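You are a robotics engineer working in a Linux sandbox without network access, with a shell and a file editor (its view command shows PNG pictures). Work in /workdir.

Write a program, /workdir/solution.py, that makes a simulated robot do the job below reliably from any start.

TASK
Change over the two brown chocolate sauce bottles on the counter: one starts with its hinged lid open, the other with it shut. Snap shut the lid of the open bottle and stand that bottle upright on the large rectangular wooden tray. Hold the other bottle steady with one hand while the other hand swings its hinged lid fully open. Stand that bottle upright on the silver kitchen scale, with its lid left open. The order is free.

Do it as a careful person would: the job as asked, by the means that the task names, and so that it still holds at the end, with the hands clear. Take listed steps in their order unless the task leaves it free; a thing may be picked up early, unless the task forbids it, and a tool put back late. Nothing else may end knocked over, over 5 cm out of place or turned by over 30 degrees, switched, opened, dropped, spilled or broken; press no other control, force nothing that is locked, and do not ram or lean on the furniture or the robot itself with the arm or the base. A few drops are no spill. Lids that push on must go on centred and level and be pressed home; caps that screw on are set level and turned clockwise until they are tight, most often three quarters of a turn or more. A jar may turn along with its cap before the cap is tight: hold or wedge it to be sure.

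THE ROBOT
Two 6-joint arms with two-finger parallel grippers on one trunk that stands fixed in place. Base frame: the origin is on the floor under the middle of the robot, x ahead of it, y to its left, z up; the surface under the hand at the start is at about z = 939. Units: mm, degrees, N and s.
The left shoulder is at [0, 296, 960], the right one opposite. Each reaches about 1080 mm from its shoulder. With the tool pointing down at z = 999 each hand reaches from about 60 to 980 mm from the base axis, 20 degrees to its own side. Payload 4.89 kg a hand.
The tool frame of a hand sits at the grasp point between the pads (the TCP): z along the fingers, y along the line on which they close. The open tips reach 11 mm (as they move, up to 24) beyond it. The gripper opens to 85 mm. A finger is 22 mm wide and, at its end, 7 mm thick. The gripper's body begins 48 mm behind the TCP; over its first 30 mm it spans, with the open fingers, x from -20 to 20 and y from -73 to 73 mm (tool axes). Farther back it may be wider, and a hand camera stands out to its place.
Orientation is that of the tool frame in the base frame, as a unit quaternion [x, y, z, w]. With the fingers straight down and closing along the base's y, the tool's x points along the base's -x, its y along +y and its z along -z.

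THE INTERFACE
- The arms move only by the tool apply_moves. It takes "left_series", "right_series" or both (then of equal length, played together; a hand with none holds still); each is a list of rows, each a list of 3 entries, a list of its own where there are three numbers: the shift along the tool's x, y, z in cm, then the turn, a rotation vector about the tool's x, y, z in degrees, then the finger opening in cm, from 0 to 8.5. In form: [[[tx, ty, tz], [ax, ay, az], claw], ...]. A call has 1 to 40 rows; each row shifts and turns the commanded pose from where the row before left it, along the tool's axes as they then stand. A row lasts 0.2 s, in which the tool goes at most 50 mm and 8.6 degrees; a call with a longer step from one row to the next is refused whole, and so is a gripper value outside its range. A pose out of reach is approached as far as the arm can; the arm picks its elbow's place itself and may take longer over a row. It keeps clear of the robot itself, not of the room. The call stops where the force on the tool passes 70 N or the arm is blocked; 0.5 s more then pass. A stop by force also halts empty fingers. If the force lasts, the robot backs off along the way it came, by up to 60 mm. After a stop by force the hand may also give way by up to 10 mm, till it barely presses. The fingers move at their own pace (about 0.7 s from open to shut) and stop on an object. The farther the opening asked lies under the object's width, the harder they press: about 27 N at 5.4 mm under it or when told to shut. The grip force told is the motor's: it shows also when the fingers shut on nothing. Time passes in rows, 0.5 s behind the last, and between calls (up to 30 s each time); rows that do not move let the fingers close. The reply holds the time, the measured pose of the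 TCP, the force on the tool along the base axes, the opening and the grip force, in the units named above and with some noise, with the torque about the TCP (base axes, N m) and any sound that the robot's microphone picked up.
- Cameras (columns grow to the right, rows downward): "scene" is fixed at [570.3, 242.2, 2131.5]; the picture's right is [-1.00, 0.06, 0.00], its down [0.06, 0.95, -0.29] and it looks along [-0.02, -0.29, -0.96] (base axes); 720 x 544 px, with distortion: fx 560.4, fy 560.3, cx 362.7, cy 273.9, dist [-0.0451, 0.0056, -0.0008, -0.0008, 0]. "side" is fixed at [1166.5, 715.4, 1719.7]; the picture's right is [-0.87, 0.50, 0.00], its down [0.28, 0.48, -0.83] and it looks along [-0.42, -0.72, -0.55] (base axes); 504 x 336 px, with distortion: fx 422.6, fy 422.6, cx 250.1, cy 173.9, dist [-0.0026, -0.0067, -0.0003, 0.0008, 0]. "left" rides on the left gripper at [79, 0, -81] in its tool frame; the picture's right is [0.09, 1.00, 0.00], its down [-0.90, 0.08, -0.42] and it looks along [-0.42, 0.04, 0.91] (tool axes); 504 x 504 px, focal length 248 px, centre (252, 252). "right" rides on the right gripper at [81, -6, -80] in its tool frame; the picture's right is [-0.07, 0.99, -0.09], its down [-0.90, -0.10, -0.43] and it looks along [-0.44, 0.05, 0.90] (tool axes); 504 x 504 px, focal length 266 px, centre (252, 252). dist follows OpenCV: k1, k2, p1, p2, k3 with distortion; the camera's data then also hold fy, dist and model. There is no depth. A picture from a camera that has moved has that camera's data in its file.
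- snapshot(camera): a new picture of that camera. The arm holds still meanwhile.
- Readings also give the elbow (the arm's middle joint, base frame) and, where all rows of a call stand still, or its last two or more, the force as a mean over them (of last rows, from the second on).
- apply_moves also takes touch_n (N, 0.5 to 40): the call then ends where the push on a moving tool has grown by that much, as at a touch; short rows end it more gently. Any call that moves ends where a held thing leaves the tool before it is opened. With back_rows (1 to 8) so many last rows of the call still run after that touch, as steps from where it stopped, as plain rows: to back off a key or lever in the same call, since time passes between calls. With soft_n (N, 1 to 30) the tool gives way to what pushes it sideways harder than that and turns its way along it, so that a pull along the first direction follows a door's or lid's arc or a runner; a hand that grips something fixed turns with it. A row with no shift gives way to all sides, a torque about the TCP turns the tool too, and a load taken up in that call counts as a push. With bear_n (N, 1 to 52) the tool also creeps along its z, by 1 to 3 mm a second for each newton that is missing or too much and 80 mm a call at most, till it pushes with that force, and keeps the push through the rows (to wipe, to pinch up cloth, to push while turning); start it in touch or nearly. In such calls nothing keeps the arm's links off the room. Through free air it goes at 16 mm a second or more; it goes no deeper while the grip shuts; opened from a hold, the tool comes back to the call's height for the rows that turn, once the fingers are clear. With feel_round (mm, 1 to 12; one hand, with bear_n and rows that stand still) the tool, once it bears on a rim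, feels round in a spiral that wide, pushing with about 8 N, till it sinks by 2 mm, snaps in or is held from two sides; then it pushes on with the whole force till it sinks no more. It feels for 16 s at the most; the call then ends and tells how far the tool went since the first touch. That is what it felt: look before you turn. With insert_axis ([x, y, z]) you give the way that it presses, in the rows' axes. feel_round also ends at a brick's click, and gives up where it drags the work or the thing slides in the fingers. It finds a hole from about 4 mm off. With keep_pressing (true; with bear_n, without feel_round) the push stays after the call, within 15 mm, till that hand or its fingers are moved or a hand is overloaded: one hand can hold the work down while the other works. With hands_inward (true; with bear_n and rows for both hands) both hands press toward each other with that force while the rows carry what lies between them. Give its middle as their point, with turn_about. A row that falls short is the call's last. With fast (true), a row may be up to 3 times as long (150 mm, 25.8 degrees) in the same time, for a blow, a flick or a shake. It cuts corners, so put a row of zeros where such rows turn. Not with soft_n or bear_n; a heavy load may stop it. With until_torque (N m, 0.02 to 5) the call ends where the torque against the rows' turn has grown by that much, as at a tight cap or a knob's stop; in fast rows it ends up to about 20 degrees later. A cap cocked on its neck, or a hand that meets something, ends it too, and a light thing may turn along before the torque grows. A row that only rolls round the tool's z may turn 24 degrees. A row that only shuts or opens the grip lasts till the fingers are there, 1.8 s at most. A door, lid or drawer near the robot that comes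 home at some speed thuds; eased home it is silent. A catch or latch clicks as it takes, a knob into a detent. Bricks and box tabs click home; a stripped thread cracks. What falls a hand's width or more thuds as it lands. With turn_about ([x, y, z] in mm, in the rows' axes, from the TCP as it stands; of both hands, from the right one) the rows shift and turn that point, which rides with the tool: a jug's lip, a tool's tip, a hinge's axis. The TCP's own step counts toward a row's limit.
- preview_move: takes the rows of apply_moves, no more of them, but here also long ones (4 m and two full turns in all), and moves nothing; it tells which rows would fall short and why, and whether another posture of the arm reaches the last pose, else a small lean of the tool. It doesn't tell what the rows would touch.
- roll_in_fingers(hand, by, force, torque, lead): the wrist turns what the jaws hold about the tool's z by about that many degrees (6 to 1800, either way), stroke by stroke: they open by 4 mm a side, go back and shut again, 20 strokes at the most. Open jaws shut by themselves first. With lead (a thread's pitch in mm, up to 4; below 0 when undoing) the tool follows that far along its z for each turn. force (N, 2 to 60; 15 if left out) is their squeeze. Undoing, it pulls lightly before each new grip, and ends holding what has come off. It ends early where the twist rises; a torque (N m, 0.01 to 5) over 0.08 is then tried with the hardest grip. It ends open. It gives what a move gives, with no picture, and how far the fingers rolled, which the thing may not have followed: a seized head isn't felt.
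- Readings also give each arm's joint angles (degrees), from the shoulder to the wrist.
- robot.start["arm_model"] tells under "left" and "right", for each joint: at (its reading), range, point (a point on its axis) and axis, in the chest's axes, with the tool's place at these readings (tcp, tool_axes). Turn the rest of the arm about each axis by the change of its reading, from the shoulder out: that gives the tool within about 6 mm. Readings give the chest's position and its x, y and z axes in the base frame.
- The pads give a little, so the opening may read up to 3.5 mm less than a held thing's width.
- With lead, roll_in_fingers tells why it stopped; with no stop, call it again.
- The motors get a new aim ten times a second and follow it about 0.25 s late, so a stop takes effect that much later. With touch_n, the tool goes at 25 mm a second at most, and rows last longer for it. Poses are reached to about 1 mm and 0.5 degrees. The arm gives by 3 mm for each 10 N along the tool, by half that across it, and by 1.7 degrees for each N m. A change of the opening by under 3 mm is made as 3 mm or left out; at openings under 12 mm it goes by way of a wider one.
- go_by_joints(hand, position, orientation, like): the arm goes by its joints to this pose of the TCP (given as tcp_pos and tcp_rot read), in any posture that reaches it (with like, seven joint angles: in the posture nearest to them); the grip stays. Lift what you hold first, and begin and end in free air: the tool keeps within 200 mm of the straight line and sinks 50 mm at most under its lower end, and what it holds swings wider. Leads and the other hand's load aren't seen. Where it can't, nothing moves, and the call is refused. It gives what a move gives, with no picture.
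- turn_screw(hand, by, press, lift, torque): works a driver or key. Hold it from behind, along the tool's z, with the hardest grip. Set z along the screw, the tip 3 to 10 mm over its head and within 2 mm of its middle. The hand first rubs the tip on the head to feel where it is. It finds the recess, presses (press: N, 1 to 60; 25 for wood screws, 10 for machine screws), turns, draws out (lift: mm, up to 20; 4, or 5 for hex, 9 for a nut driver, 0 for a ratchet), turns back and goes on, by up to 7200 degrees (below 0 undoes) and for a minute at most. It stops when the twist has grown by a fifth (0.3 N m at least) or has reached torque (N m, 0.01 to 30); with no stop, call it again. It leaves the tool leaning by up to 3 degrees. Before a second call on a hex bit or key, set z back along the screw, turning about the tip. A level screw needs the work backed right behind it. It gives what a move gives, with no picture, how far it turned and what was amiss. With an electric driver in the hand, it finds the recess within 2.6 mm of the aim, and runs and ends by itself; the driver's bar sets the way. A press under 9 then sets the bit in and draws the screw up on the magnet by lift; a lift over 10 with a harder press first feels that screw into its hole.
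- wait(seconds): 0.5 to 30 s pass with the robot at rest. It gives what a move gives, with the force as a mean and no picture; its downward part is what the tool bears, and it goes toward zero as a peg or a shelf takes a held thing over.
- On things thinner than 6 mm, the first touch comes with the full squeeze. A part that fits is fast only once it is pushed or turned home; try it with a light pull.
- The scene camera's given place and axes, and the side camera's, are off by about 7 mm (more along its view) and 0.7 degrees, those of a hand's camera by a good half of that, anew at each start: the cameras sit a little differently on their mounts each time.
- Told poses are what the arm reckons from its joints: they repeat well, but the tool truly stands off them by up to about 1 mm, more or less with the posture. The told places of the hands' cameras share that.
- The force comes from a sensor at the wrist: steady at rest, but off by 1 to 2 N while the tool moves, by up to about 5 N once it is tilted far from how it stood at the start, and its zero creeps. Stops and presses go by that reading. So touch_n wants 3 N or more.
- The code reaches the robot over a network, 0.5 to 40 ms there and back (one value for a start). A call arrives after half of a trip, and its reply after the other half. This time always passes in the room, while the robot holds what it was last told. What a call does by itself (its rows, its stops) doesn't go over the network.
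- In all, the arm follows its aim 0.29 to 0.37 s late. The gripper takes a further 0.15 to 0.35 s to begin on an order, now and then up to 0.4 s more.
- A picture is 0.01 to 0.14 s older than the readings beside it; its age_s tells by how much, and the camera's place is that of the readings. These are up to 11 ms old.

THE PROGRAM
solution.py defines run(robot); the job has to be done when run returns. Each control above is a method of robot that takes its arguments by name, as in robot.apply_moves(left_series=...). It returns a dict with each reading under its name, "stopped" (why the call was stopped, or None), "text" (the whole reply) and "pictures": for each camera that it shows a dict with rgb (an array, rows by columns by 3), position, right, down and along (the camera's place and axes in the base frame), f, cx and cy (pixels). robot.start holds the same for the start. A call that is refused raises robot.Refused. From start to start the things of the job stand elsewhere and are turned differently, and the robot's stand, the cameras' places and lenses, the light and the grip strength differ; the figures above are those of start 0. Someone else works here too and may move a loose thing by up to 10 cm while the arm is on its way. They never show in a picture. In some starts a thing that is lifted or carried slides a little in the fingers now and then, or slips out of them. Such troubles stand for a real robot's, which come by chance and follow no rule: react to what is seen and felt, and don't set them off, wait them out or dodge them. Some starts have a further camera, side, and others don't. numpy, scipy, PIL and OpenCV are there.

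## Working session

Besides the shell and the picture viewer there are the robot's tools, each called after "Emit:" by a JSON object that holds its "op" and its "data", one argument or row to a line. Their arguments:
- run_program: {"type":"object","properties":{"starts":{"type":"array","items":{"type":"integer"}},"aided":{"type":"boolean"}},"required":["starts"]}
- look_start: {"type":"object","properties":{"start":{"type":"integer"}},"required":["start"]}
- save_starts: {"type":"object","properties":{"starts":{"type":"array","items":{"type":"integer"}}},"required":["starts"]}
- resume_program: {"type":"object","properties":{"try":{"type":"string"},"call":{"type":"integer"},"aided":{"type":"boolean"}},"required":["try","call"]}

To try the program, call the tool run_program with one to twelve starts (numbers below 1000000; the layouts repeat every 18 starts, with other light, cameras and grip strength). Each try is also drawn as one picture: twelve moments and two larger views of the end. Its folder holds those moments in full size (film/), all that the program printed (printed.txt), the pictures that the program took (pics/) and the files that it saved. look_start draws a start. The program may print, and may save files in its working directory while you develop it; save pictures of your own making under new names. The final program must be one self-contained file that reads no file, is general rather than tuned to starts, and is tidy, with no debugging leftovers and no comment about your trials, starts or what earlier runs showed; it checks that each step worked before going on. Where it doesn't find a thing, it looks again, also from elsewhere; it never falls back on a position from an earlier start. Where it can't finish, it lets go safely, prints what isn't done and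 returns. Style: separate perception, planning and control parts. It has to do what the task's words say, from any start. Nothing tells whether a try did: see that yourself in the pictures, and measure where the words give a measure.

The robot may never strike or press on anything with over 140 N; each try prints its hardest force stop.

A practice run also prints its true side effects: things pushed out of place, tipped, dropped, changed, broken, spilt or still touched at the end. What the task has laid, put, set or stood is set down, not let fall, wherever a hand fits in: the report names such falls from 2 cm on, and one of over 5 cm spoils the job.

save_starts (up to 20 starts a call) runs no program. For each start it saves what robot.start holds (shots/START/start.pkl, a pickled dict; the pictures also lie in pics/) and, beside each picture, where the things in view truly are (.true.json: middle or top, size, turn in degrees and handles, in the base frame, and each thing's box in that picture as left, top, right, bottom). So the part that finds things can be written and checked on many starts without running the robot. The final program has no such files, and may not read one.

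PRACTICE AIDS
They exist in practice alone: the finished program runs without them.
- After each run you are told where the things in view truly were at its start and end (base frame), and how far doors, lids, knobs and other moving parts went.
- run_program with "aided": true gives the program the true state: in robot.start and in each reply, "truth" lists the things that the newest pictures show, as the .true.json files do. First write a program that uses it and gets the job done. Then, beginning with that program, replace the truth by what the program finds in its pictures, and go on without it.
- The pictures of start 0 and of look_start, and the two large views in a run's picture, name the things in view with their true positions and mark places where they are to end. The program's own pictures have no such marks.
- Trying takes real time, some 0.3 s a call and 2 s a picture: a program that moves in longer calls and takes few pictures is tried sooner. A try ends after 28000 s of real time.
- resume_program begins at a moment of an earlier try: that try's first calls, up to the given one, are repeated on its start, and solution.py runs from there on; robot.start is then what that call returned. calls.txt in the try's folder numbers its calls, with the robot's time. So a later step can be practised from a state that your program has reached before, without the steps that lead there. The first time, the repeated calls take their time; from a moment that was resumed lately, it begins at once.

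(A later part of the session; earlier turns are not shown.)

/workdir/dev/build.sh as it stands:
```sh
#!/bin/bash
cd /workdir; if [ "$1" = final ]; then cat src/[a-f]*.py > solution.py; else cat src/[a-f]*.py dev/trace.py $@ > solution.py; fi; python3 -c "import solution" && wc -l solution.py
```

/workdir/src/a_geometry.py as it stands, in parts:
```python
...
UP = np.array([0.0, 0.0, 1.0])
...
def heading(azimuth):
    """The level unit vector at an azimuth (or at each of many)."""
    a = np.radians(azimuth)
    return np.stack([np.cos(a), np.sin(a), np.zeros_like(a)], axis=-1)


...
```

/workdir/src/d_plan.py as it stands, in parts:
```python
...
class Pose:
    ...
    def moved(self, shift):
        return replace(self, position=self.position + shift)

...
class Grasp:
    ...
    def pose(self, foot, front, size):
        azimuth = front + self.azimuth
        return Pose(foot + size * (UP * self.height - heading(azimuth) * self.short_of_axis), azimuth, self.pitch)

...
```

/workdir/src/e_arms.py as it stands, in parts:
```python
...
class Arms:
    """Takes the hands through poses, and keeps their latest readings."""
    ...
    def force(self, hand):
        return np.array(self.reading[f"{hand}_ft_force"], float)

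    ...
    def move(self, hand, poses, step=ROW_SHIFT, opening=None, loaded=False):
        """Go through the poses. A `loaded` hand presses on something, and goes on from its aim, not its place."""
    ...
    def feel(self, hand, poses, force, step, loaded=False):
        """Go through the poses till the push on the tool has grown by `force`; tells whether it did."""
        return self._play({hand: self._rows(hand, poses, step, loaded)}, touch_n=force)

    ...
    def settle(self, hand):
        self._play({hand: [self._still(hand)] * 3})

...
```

```bash
cd /workdir; for d in runs/010_*; do echo $d; grep "@@" $d/log.txt | cut -c4-150; done
```

```text
runs/010_start0
before t 60.1 rel [   0.     0.1 -144.1] foot -1 tilt 0 w 65.5 F [-0.4  0.  -0.1] T [-0.02, -0.04, -0.02] None True
gripped t 68.2 rel [ 8.1  9.7 -7.4] foot -1 tilt 0 w 45.6 F [0.6 0.3 0.8] T [-0.09, 0.15, 0.01] None True
lifted t 69.9 rel [ 7.8  9.4 -6.9] foot 59 tilt 1 w 45.6 F [ 0.3  0.6 -2.6] T [-0.15, 0.16, -0.01] None True
moved t 71.8 rel [ 7.8  9.7 -7.2] foot 59 tilt 0 w 45.6 F [ 0.3  1.8 -2.4] T [-0.27, 0.19, -0.1] None True
moved t 73.7 rel [ 8.   9.8 -7.7] foot 59 tilt 1 w 45.6 F [ 0.   0.8 -2.7] T [-0.14, 0.14, -0.05] None True
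moved t 75.7 rel [ 7.7  9.5 -7.5] foot 59 tilt 1 w 45.6 F [ 0.2  1.3 -2.4] T [-0.21, 0.2, -0.08] None True
moved t 77.6 rel [ 8.   9.3 -6.9] foot 59 tilt 0 w 45.6 F [ 0.7  1.3 -2.3] T [-0.23, 0.2, -0.03] None True
moved t 79.5 rel [ 8.4  8.9 -7.2] foot 60 tilt 1 w 45.6 F [ 0.9  1.1 -2.4] T [-0.2, 0.26, -0.02] None True
moved t 81.4 rel [ 7.9  9.9 -7.2] foot 59 tilt 1 w 45.6 F [ 0.7  1.5 -2.6] T [-0.22, 0.21, -0.06] None True
down t 86.5 rel [ 8.3  9.6 -7.7] foot -1 tilt 1 w 45.6 F [ 1.   1.1 -2.1] T [-0.2, 0.2, -0.03] stopped in row 22 (right hand): the force on the too
before t 90.1 rel [ 40.2  40.3 -47.6] foot -1 tilt 0 w 85.2 F [0.6 1.4 0.5] T [-0.13, 0.15, -0.06] None True
gripped t 96.4 rel [ 8.2  8.9 -7.5] foot -1 tilt 0 w 45.6 F [0.4 1.1 0.7] T [-0.15, 0.13, -0.1] None True
lifted t 98.1 rel [ 7.3  9.4 -7.8] foot 59 tilt 1 w 45.6 F [-0.2  0.6 -2.3] T [-0.15, 0.14, -0.06] None True
moved t 100.0 rel [ 7.9  9.2 -7.8] foot 59 tilt 1 w 45.6 F [ 0.4  1.8 -2.4] T [-0.28, 0.22, -0.08] None True
moved t 101.7 rel [ 8.2  9.2 -7.6] foot 59 tilt 1 w 45.6 F [ 0.   1.1 -2.3] T [-0.2, 0.15, -0.08] None True
moved t 103.4 rel [ 7.3  9.4 -7.4] foot 59 tilt 1 w 45.6 F [ 0.1  1.  -2.6] T [-0.18, 0.16, -0.06] None True
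moved t 105.1 rel [ 7.6  8.8 -7.5] foot 59 tilt 1 w 45.6 F [ 0.6  0.8 -2.5] T [-0.15, 0.19, 0] None True
moved t 107.7 rel [ 10.5  18.3 -67.3] foot -3 tilt 6 w 39.6 F [-1.1  3.7  6.4] T [0.22, 0.42, -0.03] None True
moved t 110.0 rel [ 11.3   4.9 -68.7] foot -3 tilt 7 w 37.6 F [ 0.1 -4.7 12.9] T [-0.69, -0.19, -0.15] None True
down t 111.2 rel [ 10.4   6.7 -68.4] foot -3 tilt 5 w 37.6 F [-0.1  1.2  2.2] T [-0.01, 0.14, -0.03] stopped in row 3 (right hand): the force on th
before t 115.0 rel [  37.8   28.5 -110.9] foot -1 tilt 0 w 85.2 F [0.5 1.4 1.2] T [-0.2, 0.2, -0.07] None True
gripped t 121.3 rel [10.   5.3 -7.4] foot -1 tilt 0 w 45.6 F [0.1 0.4 0.4] T [-0.05, 0.08, -0.05] None True
lifted t 123.0 rel [  9.1   5.9 -12.2] foot 55 tilt 0 w 45.6 F [ 0.   1.2 -3.1] T [-0.13, 0.12, -0.13] None True
moved t 124.9 rel [  9.2   5.6 -11.9] foot 55 tilt 0 w 45.6 F [ 0.   1.7 -3.2] T [-0.16, 0.11, -0.17] None True
moved t 126.8 rel [  9.1   5.2 -11.7] foot 54 tilt 0 w 45.6 F [-0.2  1.1 -3.2] T [-0.11, 0.08, -0.12] None True
moved t 128.8 rel [  9.2   5.4 -12. ] foot 54 tilt 0 w 45.6 F [ 0.5  1.1 -3.3] T [-0.11, 0.16, -0.09] None True
moved t 130.7 rel [  9.6   5.7 -11.7] foot 54 tilt 1 w 45.6 F [ 0.9  1.  -3.1] T [-0.1, 0.19, -0.06] None True
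moved t 132.6 rel [  8.6   5.6 -12.5] foot 55 tilt 0 w 45.6 F [ 1.1  1.6 -2.6] T [-0.2, 0.28, -0.12] None True
moved t 134.5 rel [  9.7   5.1 -11.8] foot 54 tilt 0 w 45.6 F [ 0.5  1.2 -3.1] T [-0.11, 0.16, -0.09] None True
down t 139.5 rel [  9.5   5.8 -12.3] foot -1 tilt 0 w 45.6 F [ 0.3  1.7 -2.3] T [-0.07, -0.01, -0.14] stopped in row 22 (right hand): the force on 
before t 142.9 rel [ 49.5  25.  -52.3] foot -1 tilt 0 w 85.2 F [0.6 1.  0.7] T [-0.09, 0.18, -0.08] None True
gripped t 149.4 rel [10.4  6.8 -7.6] foot -1 tilt 0 w 45.6 F [-0.1  0.7  0.5] T [-0.07, 0.07, -0.11] None True
lifted t 151.1 rel [10.6  6.1 -7. ] foot 59 tilt 0 w 45.6 F [ 0.8  1.5 -3.6] T [-0.14, 0.15, -0.14] None True
moved t 153.0 rel [10.2  6.6 -7.1] foot 59 tilt 0 w 45.6 F [ 0.5  1.5 -3. ] T [-0.18, 0.22, -0.12] None True
moved t 154.9 rel [10.6  6.6 -7.5] foot 59 tilt 1 w 45.6 F [ 0.3  1.2 -3.1] T [-0.14, 0.16, -0.09] None True
moved t 156.6 rel [10.3  6.4 -7.5] foot 59 tilt 0 w 45.6 F [-0.1  1.6 -3. ] T [-0.18, 0.13, -0.17] None True
moved t 159.2 rel [  7.3   2.8 -68.1] foot -1 tilt 2 w 38.4 F [-0.3  0.6  3.6] T [-0.11, 0.06, -0.13] None True
moved t 160.9 rel [  7.    4.7 -68.5] foot -1 tilt 0 w 38.4 F [0.7 3.8 3.8] T [0.17, 0.2, -0.17] None True
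moved t 162.6 rel [  8.1   2.3 -68.2] foot -1 tilt 2 w 38.4 F [ 0.4 -2.7  7.8] T [-0.45, -0.03, -0.13] None True
down t 163.7 rel [  8.    2.3 -68.1] foot -1 tilt 2 w 38.4 F [-0.3  1.  -0.4] T [-0.16, 0.14, -0.16] stopped in row 3 (right hand): the force on th
before t 167.3 rel [  47.    19.7 -109.4] foot -1 tilt 0 w 85.2 F [0.2 1.6 0.5] T [-0.15, 0.1, -0.14] None True
gripped t 173.2 rel [10.4  4.8 -7.5] foot -1 tilt 0 w 45.6 F [-0.2  1.5  0.7] T [-0.17, 0.09, -0.2] None True
lifted t 176.7 rel [ 10.9   4.4 -65.7] foot 0 tilt 1 w 38.9 F [0.1 1.4 0.4] T [-0.14, 0.14, -0.15] None True
moved t 178.4 rel [ 11.    4.3 -65.4] foot 1 tilt 1 w 38.9 F [ 0.2  1.6 -2.9] T [-0.18, 0.18, -0.18] None True
moved t 180.3 rel [ 10.9   5.3 -66.2] foot 1 tilt 1 w 38.9 F [ 0.2  1.2 -2.8] T [-0.13, 0.16, -0.12] None True
moved t 182.2 rel [ 11.    4.1 -65.9] foot 0 tilt 1 w 38.9 F [ 0.   1.5 -2.8] T [-0.17, 0.18, -0.17] None True
moved t 183.9 rel [ 11.1   4.6 -65.5] foot 0 tilt 1 w 38.9 F [ 0.4  1.6 -3. ] T [-0.15, 0.16, -0.15] None True
moved t 185.6 rel [ 11.1   4.5 -66.2] foot 0 tilt 1 w 38.9 F [ 0.3  2.  -2.6] T [-0.22, 0.21, -0.18] None True
moved t 187.7 rel [ 10.9   4.5 -65.8] foot 0 tilt 1 w 38.9 F [ 0.1  1.4 -3.5] T [-0.12, 0.07, -0.13] None True
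down t 188.9 rel [ 11.1   3.9 -65.6] foot -1 tilt 1 w 38.9 F [ 0.4  1.5 -1.9] T [-0.14, 0.04, -0.17] stopped in row 3 (right hand): the force on th
runs/010_start2
before t 59.0 rel [  -0.5   -3.2 -145.7] foot -1 tilt 0 w 65.5 F [-0.1  0.1  0.8] T [-0.02, 0, 0] None True
gripped t 67.1 rel [ 8.2  8.2 -8. ] foot -1 tilt 0 w 45.5 F [-0.3  1.   0.5] T [-0.12, -0.04, -0.12] None True
lifted t 68.6 rel [ 9.2  8.9 -7.3] foot 58 tilt 1 w 45.5 F [-0.4  0.5 -3.9] T [-0.04, -0.04, -0.05] None True
moved t 70.3 rel [ 9.   8.4 -7.7] foot 59 tilt 1 w 45.5 F [-0.5  1.1 -3.6] T [-0.12, -0.02, -0.1] None True
moved t 72.1 rel [ 8.1  8.7 -7.2] foot 58 tilt 1 w 45.5 F [-0.5  0.4 -4.1] T [-0.02, -0.07, -0.03] None True
moved t 73.8 rel [ 8.7  9.  -7. ] foot 60 tilt 1 w 45.5 F [-0.1  0.9 -3.8] T [-0.1, 0, -0.06] None True
moved t 75.7 rel [ 9.1  9.1 -7.2] foot 58 tilt 1 w 45.5 F [-0.2  0.4 -3.1] T [-0.08, 0.02, -0.04] None True
moved t 77.6 rel [ 8.1  8.5 -8. ] foot 59 tilt 1 w 45.5 F [ 0.   1.2 -3.9] T [-0.11, 0, -0.07] None True
moved t 79.6 rel [ 8.2  8.5 -7.8] foot 59 tilt 1 w 45.5 F [-0.9  0.6 -3.8] T [-0.06, -0.09, -0.08] None True
down t 84.9 rel [ 8.9  8.7 -7.8] foot -1 tilt 1 w 45.5 F [-0.5  0.5 -2.3] T [-0.12, 0, -0.07] stopped in row 23 (right hand): the force on the tool
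before t 88.3 rel [ 41.6  39.9 -47.9] foot -1 tilt 0 w 85.1 F [-0.1  1.4 -0.2] T [-0.1, -0.01, -0.11] None True
gripped t 95.2 rel [ 8.3  8.3 -8.2] foot -1 tilt 0 w 45.5 F [0.1 0.3 0.7] T [-0.09, 0.05, -0.01] None True
lifted t 96.7 rel [ 7.9  8.1 -8.4] foot 58 tilt 0 w 45.5 F [ 0.5  0.1 -3.4] T [-0.04, 0.08, 0.03] None True
moved t 98.4 rel [ 8.3  8.3 -8.1] foot 59 tilt 0 w 45.5 F [-0.9  1.3 -3.2] T [-0.17, -0.04, -0.14] None True
moved t 100.2 rel [ 8.6  7.9 -7.9] foot 58 tilt 0 w 45.5 F [-0.3  0.5 -3.8] T [-0.05, -0.06, -0.04] None True
moved t 101.9 rel [ 8.  8. -8.] foot 59 tilt 0 w 45.5 F [-0.6  0.6 -2.7] T [-0.15, 0.04, -0.07] None True
moved t 103.6 rel [  8.1   7.7 -13.8] foot 53 tilt 0 w 45.5 F [-0.4  0.2 -3.4] T [-0.05, -0.03, -0.03] None True
moved t 105.3 rel [  7.8   7.5 -13.7] foot 52 tilt 1 w 45.5 F [ 0.4  1.1 -4. ] T [-0.1, 0.02, -0.03] None True
moved t 107.2 rel [  7.6   7.3 -14. ] foot 53 tilt 0 w 45.5 F [-0.6  0.5 -3.9] T [-0.05, -0.09, -0.06] None True
down t 112.2 rel [  7.5   7.3 -14. ] foot -1 tilt 0 w 45.5 F [-0.3  0.7 -2.8] T [-0.06, -0.05, -0.03] stopped in row 22 (right hand): the force on 
before t 115.6 rel [ 38.9  38.7 -54.2] foot -1 tilt 0 w 85.1 F [-0.5  1.  -0.5] T [-0.03, -0.09, -0.1] None True
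gripped t 121.5 rel [ 8.4  8.  -8.7] foot -1 tilt 0 w 45.5 F [-0.8  1.2 -0.1] T [-0.09, -0.1, -0.07] None True
lifted t 123.0 rel [ 8.1  8.5 -8.7] foot 58 tilt 1 w 45.5 F [ 0.2  0.8 -3.8] T [-0.07, 0, -0.05] None True
moved t 124.7 rel [ 8.2  8.1 -8.6] foot 58 tilt 1 w 45.5 F [-0.7  0.6 -3.5] T [-0.08, -0.02, -0.07] None True
moved t 126.4 rel [ 8.   8.2 -7.8] foot 58 tilt 0 w 45.5 F [-0.3  0.  -4.4] T [0.04, -0.08, -0.01] None True
moved t 128.3 rel [ 9.   8.5 -8.4] foot 57 tilt 1 w 45.5 F [ 0.4  0.8 -3.2] T [-0.12, 0.1, 0] None True
moved t 130.3 rel [ 8.7  8.5 -8.5] foot 58 tilt 1 w 45.5 F [-0.1  0.  -3.3] T [-0.05, 0, 0] None True
moved t 132.2 rel [ 8.2  8.4 -8. ] foot 58 tilt 0 w 45.5 F [-0.3  1.4 -4.5] T [-0.1, -0.06, -0.11] None True
moved t 133.9 rel [ 8.3  8.5 -8.1] foot 58 tilt 0 w 45.5 F [ 0.   0.  -4.2] T [0.03, -0.03, 0.03] None True
down t 139.2 rel [ 8.2  8.8 -8.6] foot -1 tilt 0 w 45.5 F [ 0.   0.7 -2.1] T [-0.15, 0.08, -0.02] stopped in row 23 (right hand): the force on the 
before t 142.6 rel [ 40.8  42.  -48.9] foot -1 tilt 0 w 85.1 F [0.1 1.  0.2] T [-0.08, 0.01, -0.07] None True
gripped t 148.6 rel [ 8.7  8.9 -8.7] foot -1 tilt 0 w 45.5 F [-1.7  0.4  0.8] T [-0.04, -0.09, -0.05] None True
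lifted t 150.1 rel [ 7.8  8.5 -8.4] foot 58 tilt 0 w 45.5 F [ 0.4  0.2 -3.4] T [-0.06, 0.06, 0.03] None True
moved t 152.1 rel [ 8.1  8.1 -8.9] foot 57 tilt 0 w 45.5 F [-0.1  0.4 -3.3] T [-0.08, 0.05, -0.02] None True
moved t 154.0 rel [ 8.1  8.5 -8.2] foot 58 tilt 0 w 45.5 F [ 0.7  0.4 -2.8] T [-0.12, 0.12, 0.04] None True
moved t 155.9 rel [ 8.6  8.5 -8.7] foot 58 tilt 0 w 45.5 F [ 0.   0.6 -3.7] T [-0.07, 0.02, -0.04] None True
moved t 157.6 rel [ 8.8  7.8 -8.1] foot 57 tilt 0 w 45.5 F [ 0.1  1.4 -3.4] T [-0.15, 0.03, -0.06] None True
moved t 159.5 rel [ 8.5  8.4 -8.7] foot 59 tilt 0 w 45.5 F [-0.9  0.5 -4.2] T [-0.03, -0.09, -0.1] None True
moved t 161.8 rel [ 8.4  9.1 -8.5] foot 58 tilt 0 w 45.5 F [-0.4  0.7 -3.4] T [-0.1, -0.02, -0.06] None True
down t 166.8 rel [ 8.4  8.5 -9. ] foot -1 tilt 0 w 45.5 F [ 0.4  0.7 -2.6] T [-0.04, -0.01, -0.01] stopped in row 22 (right hand): the force on the
before t 170.2 rel [ 39.2  40.5 -48.9] foot -1 tilt 0 w 84.7 F [-0.4  0.5 -0.7] T [0.02, -0.11, -0.06] None True
gripped t 176.9 rel [ 8.5  8.7 -7.6] foot -1 tilt 0 w 45.5 F [-1.1  0.5 -0.3] T [-0.03, -0.13, -0.09] None True
lifted t 178.7 rel [ 8.1  8.5 -7.3] foot 59 tilt 0 w 45.5 F [-0.7  1.1 -3.7] T [-0.12, -0.07, -0.13] None True
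moved t 180.6 rel [ 8.7  8.8 -7.4] foot 59 tilt 0 w 45.5 F [-0.4  1.5 -3.7] T [-0.16, -0.03, -0.15] None True
moved t 182.5 rel [ 8.6  8.4 -7.1] foot 59 tilt 0 w 45.5 F [ 0.   0.1 -3.4] T [-0.03, 0.02, 0.01] None True
moved t 184.4 rel [ 8.2  8.8 -7.9] foot 59 tilt 0 w 45.5 F [-0.3  1.2 -4. ] T [-0.12, -0.03, -0.1] None True
moved t 186.4 rel [ 8.1  8.6 -7.5] foot 59 tilt 0 w 45.5 F [-1.   0.1 -3. ] T [-0.06, -0.05, -0.07] None True
moved t 188.3 rel [ 8.3  8.7 -7.7] foot 59 tilt 0 w 45.5 F [-0.1  0.8 -2.9] T [-0.15, 0.07, -0.05] None True
moved t 190.2 rel [ 8.1  8.4 -7.4] foot 60 tilt 0 w 45.5 F [-0.6  0.6 -3.1] T [-0.12, -0.04, -0.07] None True
down t 193.8 rel [  8.1   8.6 -32. ] foot -1 tilt 0 w 45.1 F [-0.2  1.  -1. ] T [-0.09, -0.07, -0.08] stopped in row 15 (right hand): the force on 
runs/010_start3
before t 37.0 rel [ 303.   101.7 -248.6] foot -2 tilt 0 w 85.2 F [-0.2  0.  -0.7] T [0, -0.03, 0] None True
gripped t 49.7 rel [ 8.1  7.9 -7.3] foot -2 tilt 0 w 45.6 F [ 1.9 -0.5 -0.3] T [0.06, 0.15, 0.26] None True
lifted t 51.4 rel [ 7.8  7.4 -7.4] foot 59 tilt 1 w 45.6 F [ 0.9 -0.6 -4.4] T [0.08, 0.01, 0.18] None True
moved t 53.3 rel [ 7.3  7.3 -8. ] foot 59 tilt 0 w 45.6 F [ 1.6 -0.2 -4.5] T [0.04, 0.08, 0.21] None True
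moved t 55.0 rel [ 7.6  7.4 -8. ] foot 58 tilt 0 w 45.6 F [ 0.6 -1.4 -3.7] T [0.09, 0.04, 0.22] None True
moved t 56.9 rel [ 7.4  7.6 -7.5] foot 59 tilt 0 w 45.6 F [ 1.3 -0.3 -4. ] T [0.01, 0.08, 0.18] None True
moved t 58.7 rel [ 7.5  7.7 -7.8] foot 59 tilt 0 w 45.6 F [ 1.7 -0.9 -4.1] T [0.09, 0.11, 0.27] None True
moved t 60.4 rel [ 7.7  7.3 -8. ] foot 59 tilt 0 w 45.6 F [ 1.1  0.2 -3.9] T [-0.06, 0.09, 0.14] None True
moved t 62.1 rel [ 8.3  7.5 -8. ] foot 59 tilt 0 w 45.6 F [ 1.  -0.5 -4. ] T [0.03, 0.06, 0.18] None True
down t 67.4 rel [ 7.4  7.1 -7.8] foot -2 tilt 0 w 45.6 F [ 1.2 -0.3 -3.4] T [0.02, 0.03, 0.16] stopped in row 23 (right hand): the force on the too
before t 71.0 rel [ 39.8  38.3 -47.3] foot -2 tilt 0 w 85.2 F [ 0.9  0.  -0.9] T [0.05, -0.02, 0.14] None True
gripped t 77.5 rel [ 7.9  7.2 -7.5] foot -2 tilt 0 w 45.6 F [ 1.2  0.1 -0.3] T [-0.02, 0.06, 0.19] None True
lifted t 79.2 rel [  8.9   7.6 -33.2] foot 34 tilt 1 w 45.6 F [ 1.2 -0.6 -5.1] T [0.12, 0, 0.19] None True
moved t 80.9 rel [  7.8   7.7 -32.4] foot 33 tilt 1 w 45.6 F [ 0.9  0.  -4.1] T [-0.01, 0.04, 0.15] None True
moved t 82.5 rel [  8.2   6.9 -33.1] foot 34 tilt 1 w 45.6 F [ 1.  -0.7 -4.1] T [0.06, 0.04, 0.21] None True
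moved t 84.2 rel [  9.    7.3 -32.4] foot 33 tilt 1 w 45.6 F [ 1.1 -0.1 -4.5] T [0.03, 0.03, 0.17] None True
moved t 85.9 rel [  8.4   7.8 -33.3] foot 34 tilt 1 w 45.6 F [ 1.  -1.3 -3.8] T [0.08, 0.07, 0.24] None True
moved t 87.6 rel [  8.9   6.9 -33.2] foot 33 tilt 1 w 45.6 F [ 1.2 -0.1 -4.4] T [0.03, 0.05, 0.16] None True
moved t 89.5 rel [  8.1   7.3 -32.8] foot 34 tilt 1 w 45.6 F [ 0.9 -0.5 -3.6] T [0, 0.06, 0.17] None True
down t 93.0 rel [  8.1   7.6 -32.7] foot -2 tilt 1 w 45.3 F [ 1.4 -0.4 -2.9] T [0.04, 0.05, 0.2] stopped in row 15 (right hand): the force on the t
before t 96.5 rel [ 40.7  38.5 -72.5] foot -2 tilt 0 w 84.9 F [ 0.9 -0.4 -0.8] T [0.09, -0.01, 0.18] None True
gripped t 102.5 rel [ 8.7  8.5 -8.4] foot -2 tilt 0 w 45.6 F [ 0.  -1.   0.1] T [0.05, -0.04, 0.16] None True
lifted t 104.0 rel [ 9.   7.9 -8.3] foot 57 tilt 0 w 45.6 F [ 0.9 -0.8 -4.1] T [0.06, 0.03, 0.18] None True
moved t 105.8 rel [ 8.4  8.2 -9.2] foot 58 tilt 0 w 45.6 F [ 1.4 -0.7 -4.1] T [0.05, 0.1, 0.23] None True
moved t 107.7 rel [ 9.   7.9 -8.3] foot 58 tilt 0 w 45.6 F [ 1.3 -1.2 -3.6] T [0.07, 0.12, 0.26] None True
moved t 109.8 rel [  8.4  12.8 -67.8] foot -2 tilt 4 w 40.8 F [-0.4  0.8  1.5] T [0.15, 0.22, 0.2] None True
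moved t 111.5 rel [ 10.9   3.3 -70.1] foot -3 tilt 6 w 38.1 F [ 0.9 -5.8 10.6] T [-0.39, -0.31, 0.11] None True
moved t 113.1 rel [ 12.2  17.6 -68.6] foot -4 tilt 8 w 38.4 F [-3.3  6.  18.7] T [1.02, 0.75, 0.14] None True
moved t 114.8 rel [ 12.5   0.1 -67.6] foot -4 tilt 9 w 38.1 F [ 1.3 -7.4 24.6] T [-0.6, -0.52, 0.04] None True
down t 116.0 rel [ 11.1   2.6 -65.9] foot -4 tilt 8 w 38.7 F [ 0.3 -1.2  0.3] T [0.01, 0.08, 0.17] stopped in row 3 (right hand): the force on the 
before t 119.5 rel [  40.9   20.5 -107.7] foot -2 tilt 0 w 85.2 F [ 1.1 -0.6 -0.2] T [0.04, 0.05, 0.18] None True
gripped t 125.5 rel [11.8  5.1 -7.7] foot -2 tilt 0 w 45.6 F [ 1.1 -0.4  0.5] T [-0.02, 0.12, 0.21] None True
lifted t 127.2 rel [12.5  5.1 -8.4] foot 58 tilt 0 w 45.6 F [ 1.7 -0.3 -3.9] T [-0.01, 0.15, 0.18] None True
moved t 128.8 rel [11.9  4.4 -8.6] foot 58 tilt 1 w 45.6 F [ 1.6 -0.5 -3.9] T [0.01, 0.16, 0.19] None True
moved t 130.7 rel [12.5  4.7 -7.9] foot 58 tilt 1 w 45.6 F [ 2.2 -1.1 -3.1] T [0.04, 0.28, 0.29] None True
moved t 132.6 rel [11.6  4.6 -8.1] foot 58 tilt 0 w 45.6 F [ 1.6 -0.8 -3.6] T [0.03, 0.19, 0.25] None True
moved t 134.3 rel [12.1  4.7 -8.5] foot 58 tilt 1 w 45.6 F [ 2.  -0.9 -3.9] T [0.04, 0.18, 0.26] None True
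moved t 135.9 rel [11.6  4.3 -8.3] foot 59 tilt 0 w 45.6 F [ 1.7 -0.3 -3.7] T [-0.02, 0.18, 0.18] None True
moved t 137.6 rel [11.9  4.8 -7.6] foot 58 tilt 0 w 45.6 F [ 1.6 -0.9 -3.7] T [0.04, 0.16, 0.24] None True
down t 142.7 rel [12.1  4.4 -8. ] foot -2 tilt 0 w 45.6 F [ 1.7 -0.7 -4. ] T [0.03, 0.1, 0.24] stopped in row 22 (right hand): the force on the too
before t 146.2 rel [ 54.   23.8 -48. ] foot -2 tilt 0 w 85.2 F [ 1.9 -0.6 -1. ] T [0.07, 0.06, 0.23] None True
gripped t 152.6 rel [11.7  4.7 -7.3] foot -2 tilt 0 w 45.6 F [ 1.5 -0.7 -0.1] T [0.05, 0.12, 0.27] None True
lifted t 154.3 rel [11.   4.7 -7.5] foot 58 tilt 1 w 45.6 F [ 1.8 -0.6 -4.3] T [0.03, 0.13, 0.21] None True
moved t 155.9 rel [11.2  4.2 -7.7] foot 60 tilt 1 w 45.6 F [ 1.4 -0.6 -3.9] T [0.02, 0.12, 0.21] None True
moved t 157.6 rel [11.1  4.3 -7.6] foot 58 tilt 1 w 45.6 F [ 2.1 -1.  -4.5] T [0.1, 0.13, 0.27] None True
moved t 159.3 rel [11.4  4.4 -7.8] foot 59 tilt 1 w 45.6 F [ 1.4 -0.9 -4.3] T [0.07, 0.09, 0.22] None True
moved t 161.2 rel [10.8  4.7 -7.6] foot 59 tilt 0 w 45.6 F [ 1.6 -1.4 -4.3] T [0.12, 0.09, 0.27] None True
moved t 163.1 rel [11.3  5.1 -7.5] foot 58 tilt 1 w 45.6 F [ 1.1 -1.2 -3.8] T [0.08, 0.12, 0.25] None True
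moved t 165.0 rel [11.7  4.5 -8.1] foot 59 tilt 1 w 45.6 F [ 1.8 -1.1 -4. ] T [0.08, 0.15, 0.26] None True
down t 170.3 rel [11.6  4.7 -7.2] foot -1 tilt 0 w 45.6 F [ 1.2 -0.7 -3.8] T [0.02, 0.12, 0.21] stopped in row 23 (right hand): the force on the to
runs/010_start5
before t 56.9 rel [  13.    12.4 -145.2] foot -2 tilt 0 w 66.0 F [ 0.4 -0.2  0. ] T [0.03, 0.06, -0.01] None True
gripped t 65.2 rel [ 8.   8.8 -7.7] foot -2 tilt 0 w 45.6 F [-0.5  0.4  0.8] T [-0.1, 0.06, -0.02] None True
lifted t 66.8 rel [ 8.4  9.  -7.8] foot 59 tilt 1 w 45.6 F [-0.4  0.4 -3.2] T [-0.1, 0.09, -0.05] None True
moved t 68.4 rel [ 8.1  8.4 -7.9] foot 59 tilt 0 w 45.6 F [ 0.   0.5 -3. ] T [-0.12, 0.16, -0.04] None True
moved t 70.0 rel [ 8.8  8.4 -7.8] foot 58 tilt 1 w 45.6 F [-0.6  0.  -2.8] T [-0.09, 0.09, -0.04] None True
moved t 71.9 rel [ 8.1  8.7 -8.1] foot 59 tilt 0 w 45.6 F [-0.2  0.6 -2.8] T [-0.14, 0.15, -0.05] None True
moved t 73.7 rel [ 8.5  8.3 -7.5] foot 58 tilt 1 w 45.6 F [-0.4  0.  -3.1] T [-0.05, 0.1, -0.02] None True
moved t 75.5 rel [ 8.5  8.1 -7.7] foot 59 tilt 0 w 45.6 F [-0.4  0.7 -2.8] T [-0.16, 0.13, -0.06] None True
moved t 77.1 rel [ 8.6  8.2 -7.4] foot 59 tilt 1 w 45.6 F [-0.5  0.1 -3.1] T [-0.1, 0.07, -0.03] None True
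down t 82.3 rel [ 8.7  8.3 -7.5] foot -2 tilt 1 w 45.6 F [-0.2  0.1 -2.5] T [-0.12, 0.12, -0.01] stopped in row 23 (right hand): the force on the t
before t 85.7 rel [ 39.7  39.9 -47.5] foot -2 tilt 0 w 85.2 F [-0.1  0.1  0.5] T [-0.05, 0.1, -0.02] None True
gripped t 92.3 rel [ 9.   8.7 -7. ] foot -2 tilt 0 w 45.6 F [-0.5  0.3  0.7] T [-0.07, 0.06, -0.03] None True
lifted t 94.2 rel [ 8.6  9.  -7.1] foot 59 tilt 1 w 45.6 F [-0.6  0.  -3.1] T [-0.08, 0.08, -0.04] None True
moved t 96.0 rel [ 8.8  8.9 -7.1] foot 59 tilt 0 w 45.6 F [-0.3  0.  -2.8] T [-0.1, 0.14, -0.01] None True
moved t 97.8 rel [ 8.6  8.7 -8. ] foot 59 tilt 0 w 45.6 F [-0.3 -0.1 -2.9] T [-0.08, 0.11, -0.01] None True
moved t 99.4 rel [ 8.2  8.5 -7.6] foot 59 tilt 0 w 45.6 F [-0.2  0.4 -2.8] T [-0.11, 0.15, -0.04] None True
moved t 101.5 rel [ 8.7  8.8 -7.6] foot 59 tilt 0 w 45.6 F [ 0.   0.2 -2.7] T [-0.12, 0.17, 0.01] None True
moved t 103.2 rel [ 8.9  8.2 -7. ] foot 60 tilt 0 w 45.6 F [-0.9 -0.3 -2.8] T [-0.06, 0.08, -0.05] None True
moved t 104.8 rel [ 8.8  8.6 -6.9] foot 59 tilt 0 w 45.6 F [-0.2 -0.1 -3. ] T [-0.07, 0.12, 0] None True
down t 110.0 rel [ 9.6  8.9 -7. ] foot -2 tilt 0 w 45.6 F [-0.5 -0.1 -2.2] T [-0.11, 0.09, -0.03] stopped in row 23 (right hand): the force on the 
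before t 113.5 rel [ 40.8  40.3 -47.1] foot -2 tilt 0 w 85.2 F [-0.3  0.2  1. ] T [-0.09, 0.11, -0.05] None True
gripped t 119.7 rel [ 8.1  8.2 -8.8] foot -2 tilt 0 w 45.6 F [-0.9  0.2  0.8] T [-0.06, 0.04, -0.02] None True
lifted t 121.1 rel [ 9.2  8.1 -9.3] foot 57 tilt 1 w 45.6 F [-0.4  0.  -2.7] T [-0.1, 0.13, -0.02] None True
moved t 122.7 rel [ 8.1  7.9 -9.4] foot 58 tilt 0 w 45.6 F [-0.2  0.3 -3.3] T [-0.06, 0.1, -0.01] None True
moved t 124.4 rel [ 8.7  7.9 -9.4] foot 57 tilt 0 w 45.6 F [-0.5 -0.2 -2.7] T [-0.07, 0.1, -0.01] None True
moved t 126.0 rel [ 8.6  8.7 -9.6] foot 58 tilt 0 w 45.6 F [-0.4  0.5 -2.9] T [-0.12, 0.11, -0.04] None True
moved t 127.6 rel [ 9.   8.5 -8.6] foot 57 tilt 0 w 45.6 F [-0.7  0.1 -2.8] T [-0.09, 0.08, -0.04] None True
moved t 129.4 rel [ 9.   8.4 -9.4] foot 57 tilt 0 w 45.6 F [-0.6  0.2 -2.9] T [-0.11, 0.1, -0.06] None True
moved t 131.2 rel [ 8.7  8.8 -8.7] foot 57 tilt 0 w 45.6 F [-0.3 -0.1 -2.7] T [-0.09, 0.12, 0.01] None True
down t 136.2 rel [ 8.7  7.7 -8.7] foot -2 tilt 0 w 45.6 F [-0.3 -0.1 -1.5] T [-0.11, 0.12, -0.01] stopped in row 22 (right hand): the force on the 
before t 139.6 rel [ 40.7  38.7 -48.9] foot -2 tilt 0 w 85.2 F [-0.4  0.3  0.7] T [-0.08, 0.09, -0.05] None True
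gripped t 146.1 rel [ 8.7  8.5 -7.7] foot -2 tilt 0 w 45.6 F [-0.8  0.4  1.1] T [-0.1, 0.09, -0.02] None True
lifted t 147.7 rel [ 9.3  8.1 -7.9] foot 58 tilt 0 w 45.6 F [-0.1  0.2 -2.8] T [-0.09, 0.15, -0.03] None True
moved t 149.5 rel [ 8.5  7.8 -8.8] foot 59 tilt 0 w 45.6 F [-0.3  0.4 -2.8] T [-0.12, 0.15, -0.03] None True
moved t 151.3 rel [ 9.1  8.3 -8.1] foot 57 tilt 0 w 45.6 F [-0.6  0.  -2.8] T [-0.07, 0.09, -0.02] None True
moved t 153.1 rel [ 8.5  8.5 -7.8] foot 59 tilt 0 w 45.6 F [-0.4  0.3 -2.6] T [-0.11, 0.12, -0.05] None True
moved t 154.9 rel [ 9.   8.7 -8.7] foot 58 tilt 0 w 45.6 F [-0.4 -0.1 -2.7] T [-0.1, 0.11, -0.03] None True
moved t 156.6 rel [ 8.1  8.1 -8.7] foot 59 tilt 0 w 45.6 F [-0.5  0.1 -2.7] T [-0.09, 0.12, -0.03] None True
moved t 158.2 rel [ 8.5  8.7 -8.6] foot 58 tilt 0 w 45.6 F [-0.4  0.1 -2.7] T [-0.11, 0.13, -0.03] None True
down t 163.2 rel [ 8.6  8.8 -7.9] foot -2 tilt 0 w 45.6 F [-0.2 -0.1 -2. ] T [-0.1, 0.12, -0.01] stopped in row 22 (right hand): the force on the t
before t 166.4 rel [ 40.8  39.3 -48.1] foot -2 tilt 0 w 85.2 F [-0.1 -0.1  0.8] T [-0.03, 0.1, 0.02] None True
gripped t 172.4 rel [ 8.4  7.7 -7.3] foot -2 tilt 0 w 45.6 F [-0.7  0.2  0.6] T [-0.04, 0.06, 0] None True
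lifted t 174.7 rel [  8.4   7.1 -53.1] foot 13 tilt 1 w 42.4 F [-0.3  0.2 -3. ] T [-0.09, 0.12, -0.03] None True
moved t 176.5 rel [  8.4   7.4 -53.3] foot 14 tilt 1 w 42.4 F [-0.1  0.4 -2.9] T [-0.1, 0.14, -0.03] None True
moved t 179.1 rel [  0.8   0.8 -68.7] foot -2 tilt 1 w 38.8 F [ 0.1 -0.7  0.7] T [-0.17, 0, -0.06] None True
moved t 180.8 rel [  0.5   2.2 -68.5] foot -2 tilt 1 w 38.4 F [-0.9  2.   3.6] T [0.21, 0.03, 0.02] None True
moved t 182.6 rel [  0.5  -0.5 -68.4] foot -2 tilt 3 w 38.4 F [ 0.3 -2.9  7.7] T [-0.37, -0.17, -0.09] None True
moved t 184.2 rel [  0.    3.6 -68.6] foot -2 tilt 2 w 38.4 F [-0.8  5.6 13.1] T [0.6, -0.14, 0] None True
moved t 185.9 rel [ -2.8  -9.  -67. ] foot -4 tilt 11 w 38.4 F [ 4.2 -4.9 18.2] T [-0.71, -0.74, -0.07] None True
down t 186.8 rel [ -4.4  -6.4 -67.7] foot -4 tilt 9 w 37.2 F [ 0.1 -0.4  0.5] T [-0.12, -0.04, -0.04] stopped in row 2 (right hand): the force on t
```

```bash
cd /workdir && grep -A4 "== carry" runs/009_start1/log.txt | head -5 | cut -c1-120; cat > dev/x2.py <<'E'

def _x(robot):
    arms = Arms(robot); arms.opening['right'] = 0
    p = arms.pose('right'); d = heading(p.azimuth)
    def say(t): _print(t, arms.reading['time'], arms.pose('right').position - p.position, round(arms.pose('right').azimuth - p.azimuth), arms.force('right'), arms.reading['stopped'])
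    arms.settle('right'); say('start')
    arms.feel('right', [replace(p, azimuth=p.azimuth - 80).moved(d * 30)], 2.5, 5); say('turn')
    arms.feel('right', [p], 2.5, 5); say('back')
    arms.feel('right', [p.moved(d * 100)], 2.5, 5); say('far')
    arms.move('right', [p.moved(-UP * 9)], 15); say('low')
    arms.feel('right', [p.moved(d * 60 - UP * 17)], 3, 5); say('diag')
    arms.settle('right'); say('end')
_run = _x
E
dev/build.sh dev/x2.py
```

```text
== carry right shut
   carry_height -> 956.84 0.0s
   #28 t59.8 r [650.6, -112.5, 1126.1] F[0.3, -0.2, -4.1] w37.6 g25.2 
   #29 t61.5 r [645.7, -134.8, 1126.6] F[0.7, -0.4, -3.5] w37.6 g25.6 
   #30 t63.6 r [644.8, -134.3, 1113.2] F[0.9, 0.4, -3] w37.6 g25.8 stopped in row 7 (right hand): TOUCH
1396 solution.py
```

Emit:
{"op": "resume_program", "data": {
  "try": "runs/009_start1",
  "call": 28
}}

```text
start 1: the program ran to its end; ended at 77 s after 7 calls; force stops 0; side effects: syrup bottle is still touched; picture: runs/011_start1/film.png
truly, at the start (base frame, mm): second chocolate sauce bottle flip lid middle [644.0, -148.0, 1118.0], turned to 140.4 degrees (shut 0.0, open 150.0); chocolate sauce bottle middle [651.0, -112.0, 1023.0], turned 169.0 degrees; wooden tray middle [1007.0, 65.0, 971.0], turned -172.0 degrees; chocolate sauce bottle middle [655.0, 53.0, 1023.0], turned 169.0 degrees; chocolate sauce bottle flip lid middle [655.0, 53.0, 1111.0], turned to -0.0 degrees (shut 0.0, open 150.0); kitchen scale pan top [692.0, 360.0, 958.0], turned -85.0 degrees; kitchen scale tare button middle [594.0, 297.0, 959.0], slid to -0.0 (shut 0.0, open 2.0)
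truly, at the end (base frame, mm): second chocolate sauce bottle flip lid middle [649.0, -113.0, 1118.0], turned to 140.5 degrees (shut 0.0, open 150.0); chocolate sauce bottle middle [657.0, -78.0, 1024.0], turned 168.0 degrees; wooden tray middle [1007.0, 65.0, 971.0], turned -172.0 degrees; chocolate sauce bottle middle [655.0, 53.0, 1023.0], turned 169.0 degrees; chocolate sauce bottle flip lid middle [655.0, 53.0, 1111.0], turned to -0.0 degrees (shut 0.0, open 150.0); kitchen scale pan top [692.0, 360.0, 958.0], turned -85.0 degrees; clear lid middle [841.0, -368.0, 965.0], turned -31.0 degrees; top counter chest drawer middle [740.0, -311.0, 804.0], slid to 0.0 (shut 0.0, open 475.0); kitchen scale tare button middle [594.0, 297.0, 959.0], slid to -0.0 (shut 0.0, open 2.0); clear lid middle [911.0, -382.0, 950.0], turned -87.0 degrees; clear lid middle [834.0, -441.0, 950.0], turned -15.0 degrees
truly, parts that move: second chocolate sauce bottle flip lid turns from 0 (shut) to 150 (open) degrees: 140.4 at the start, 140.4 to 140.5 on the way, 140.5 at the end; chocolate sauce bottle flip lid turns from 0 (shut) to 150 (open) degrees: -0 at the start, -0 to -0 on the way, -0 at the end; kitchen scale tare button slides from 0 (shut) to 2 (open) mm: -0 at the start, -0 to -0 on the way, -0 at the end; top counter chest drawer slides from 0 (shut) to 475 (open) mm: 0 at the start, 0 to 0 on the way, 0 at the end
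start 61.1 [0.2 0.2 0.2] 0 [ 0.5 -0.2 -4.1] None
turn 63.9 [ 5.4 29.7  0. ] -80 [ 1.  -0.2 -3.8] None
back 66.5 [ 0.2 -0.8 -0.2] 0 [ 0.8 -0.3 -3.9] None
far 71.4 [17.8 98.7  0.2] 0 [ 0.7 -0.1 -4.1] None
low 73.4 [-0.1  0.1 -8.7] 0 [ 0.4  0.5 -4.3] None
diag 75.9 [  6.1  34.4 -12.9] 0 [ 1.   0.7 -3. ] stopped in row 10 (right hand): the force on the tool changed by as much as was asked; the commanded pose now lies on the row's line, as far along as the tool got
end 77.1 [  6.1  34.3 -12.9] 0 [ 0.4  0.  -3.6] None
```

```bash
cd /workdir && grep -A16 "== swing_open" runs/009_start2/log.txt | cut -c1-130 | head -17; for d in runs/009_*; do grep -A9 "== snap_shut" $d/log.txt | sed -n 5,6p | cut -c1-120; done; grep -h "study" runs/009_*/log.txt | sed 's/.* l\(-*[0-9]* \)/\1/' | cut -c1-90 | paste - -;  grep -h "find_scale" runs/009_start[89]/log.txt | cut -c17-80 | uniq
```

```text
== swing_open right
   #109 t260.5 r [506.1, -214.6, 1106.4] F[0.1, 0.5, 0] w0.0 g26.1 
   #110 t261.6 r [519.8, -200.6, 1105.8] F[0.1, 0, -0.1] w0.0 g25.5 
   #111 t262.9 r [519.7, -200.7, 1105.7] F[-0.2, -0.2, -0.3] w0.0 g25.3 
   #112 t264.1 r [525.7, -195.3, 1106] F[-2.1, -1.3, 0] w0.0 g26.2 
   #113 t265.4 r [525.6, -195.3, 1106] F[-1.8, -1.6, -0.2] w0.0 g25.8 
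   #114 t266.3 r [526.5, -195, 1106] F[-3.8, -2.5, 0.2] w0.0 g26.3 
   #115 t267.5 r [526.5, -195, 1106.1] F[-3.5, -2.5, 0.2] w0.0 g25.4 
   #116 t270.8 r [530, -190.2, 1129.8] F[-2.9, -3.3, -0.8] w0.0 g26.0 
   #117 t273.9 r [555, -168, 1141.6] F[-12.9, -19, 1.9] w0.0 g22.0 
   #118 t276.5 r [558.9, -163.1, 1141.9] F[-2.6, -3.3, 1] w0.0 g25.5 stopped in row 10 (right hand): TOUCH
   #119 t278.4 r [551, -170.4, 1160.1] F[-0.5, 0.4, 0] w0.0 g26.1 
   #120 t280.2 r [494.5, -225.9, 1199.3] F[-0.7, 1.5, 0.3] w85.1 g0.1 
   #121 snap30 right [([1050, -155, 1039], 21, 0, -0.0), ([565, -160, 1032], 138, 7, -0.0)]
   find_near -> B([ 561.3 -163.4  949.2] f53 l9 s0.992 ERR[-3.7 -3.4 -0.3] top-3.8 yaw5 tilt7 truelid-0.0) 0.2s
   #122 t283.3 r [329.5, -329.9, 1279.2] F[-0.1, 1.3, 0.4] w85.1 g0.1 
== deliver left open
   #40 t93.9 l [552.9, -176, 1138.2] F[-1.9, -2, -0.2] w0.0 g21.5 stopped in row 15 (left hand): TOUCH
   #41 t98.3 l [552.8, -175.9, 1137.1] F[-1.4, -2, 0.5] w0.0 g17.2 heard: click | stopped in row 19 (left hand): TOUCH
   #41 t91.8 r [643.2, -136.4, 1139.1] F[2.8, -2.1, 0.1] w0.0 g16.8 heard: click | stopped in row 15 (right hand): TOUCH
   #42 t93.0 r [643.4, -137, 1161.1] F[2, -2.2, -1.9] w0.0 g21.0 
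   #49 t115.3 l [599.6, -387.1, 1149.7] F[-1, 1.9, 3.5] w0.0 g22.1 stopped in row 15 (left hand): TOUCH
   #50 t120.2 l [599.6, -387.5, 1147.5] F[0.4, -0.4, 1.7] w0.0 g22.6 heard: click | stopped in row 22 (left hand): TOUCH
   #51 t111.8 l [532.8, -290.9, 1136.4] F[-1.1, -2.9, 0.7] w0.0 g14.0 heard: click | stopped in row 15 (left hand): TOUC
   #52 t113.2 l [532.7, -291.9, 1160.2] F[0, -2.6, -1.7] w0.0 g18.3 
   #41 t93.8 r [551.3, -197.2, 1136.7] F[2.4, 0.3, 6.1] w0.0 g25.6 heard: click | stopped in row 13 (right hand): TOUCH
   #42 t95.0 r [551.2, -196.9, 1157.9] F[1.1, 1.1, 2.9] w0.0 g29.4 
18 s0.989 ERR[ 0.2 -0.2  0. ] top-0.8 yaw2 tilt0 truelid18.0) 0.3s	142 s0.991 ERR[-0.1 -0.4  1.9] top1.3 yaw-1 tilt0 truelid143.4) 0.4s
-1 s0.990 ERR[ 0.8 -0.1  2.1] top0.4 yaw-1 tilt0 truelid-0.0) 0.4s	139 s0.988 ERR[-0.3 -0.8  2.1] top0.2 yaw-1 tilt0 truelid140.4) 0.3s
-1 s1.002 ERR[-0.  -0.6  0.8] top1.0 yaw1 tilt0 truelid-0.0) 0.4s	139 s0.992 ERR[ 0.  -0.7  2.4] top1.9 yaw-0 tilt0 truelid141.3) 0.3s
26 s0.997 ERR[-0.7 -0.4  0.2] top0.0 yaw-2 tilt0 truelid27.4) 0.4s	149 s0.980 ERR[-1.  -0.4  0.2] top-1.4 yaw-1 tilt0 truelid150.0) 0.4s
21 s1.003 ERR[ 0.5 -0.4  0.3] top0.6 yaw-1 tilt0 truelid22.1) 0.3s	148 s0.993 ERR[-0.7  0.7  0.2] top-0.2 yaw1 tilt0 truelid150.0) 0.4s
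0 s0.994 ERR[0.4 0.4 0.6] top0.2 yaw1 tilt0 truelid-0.0) 0.3s	138 s0.994 ERR[-0.6  0.1  1.3] top0.9 yaw0 tilt0 truelid138.9) 0.4s
-1 s0.988 ERR[-0.7  0.3  1.6] top-0.3 yaw0 tilt0 truelid-0.0) 0.3s	146 s0.983 ERR[-0.5 -0.4  0.4] top-1.9 yaw1 tilt0 truelid145.9) 0.4s
21 s0.993 ERR[-0.4  0.2 -0.5] top-1.0 yaw-0 tilt0 truelid22.1) 0.4s	143 s0.988 ERR[0.  0.4 1. ] top0.0 yaw-0 tilt0 truelid145.5) 0.4s
19 s0.996 ERR[ 0.5 -0.   2.4] top2.1 yaw-1 tilt0 truelid20.7) 0.4s	148 s0.982 ERR[-0.3 -0.   1.8] top0.4 yaw-0 tilt0 truelid150.0) 0.4s
 R([658. 320.] -4 220)[(' pan', [682, 310], -95.0)] 3.0s
 R([661. 308.] -5 220)[(' pan', [682, 310], -95.0)] 2.7s
 R([664. 308.] -4 220)[(' pan', [682, 310], -95.0)] 2.6s
 R([661. 308.] -5 220)[(' pan', [682, 310], -95.0)] 2.6s
 R([661. 308.] -4 220)[(' pan', [682, 310], -95.0)] 2.6s
 R([661. 308.] -5 220)[(' pan', [682, 310], -95.0)] 2.5s
 R([529. 320.] -3 216)[(' pan', [682, 310], -95.0)] 2.6s
 R([664. 308.] -4 220)[(' pan', [682, 310], -95.0)] 2.5s
 R([532. 320.] -4 220)[(' pan', [682, 310], -95.0)] 2.6s
 R([763. 215.] -6 216)[(' pan', [787, 217], -96.0)] 2.9s
 R([769. 218.] -6 216)[(' pan', [787, 217], -96.0)] 2.6s
 R([769. 218.] -6 216)[(' pan', [787, 217], -96.0)] 2.5s
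 R([769. 218.] -6 216)[(' pan', [787, 217], -96.0)] 2.4s
 R([655. 236.] 171 233)[(' pan', [787, 217], -96.0)] 2.8s
 R([769. 218.] -6 216)[(' pan', [787, 217], -96.0)] 2.4s
```

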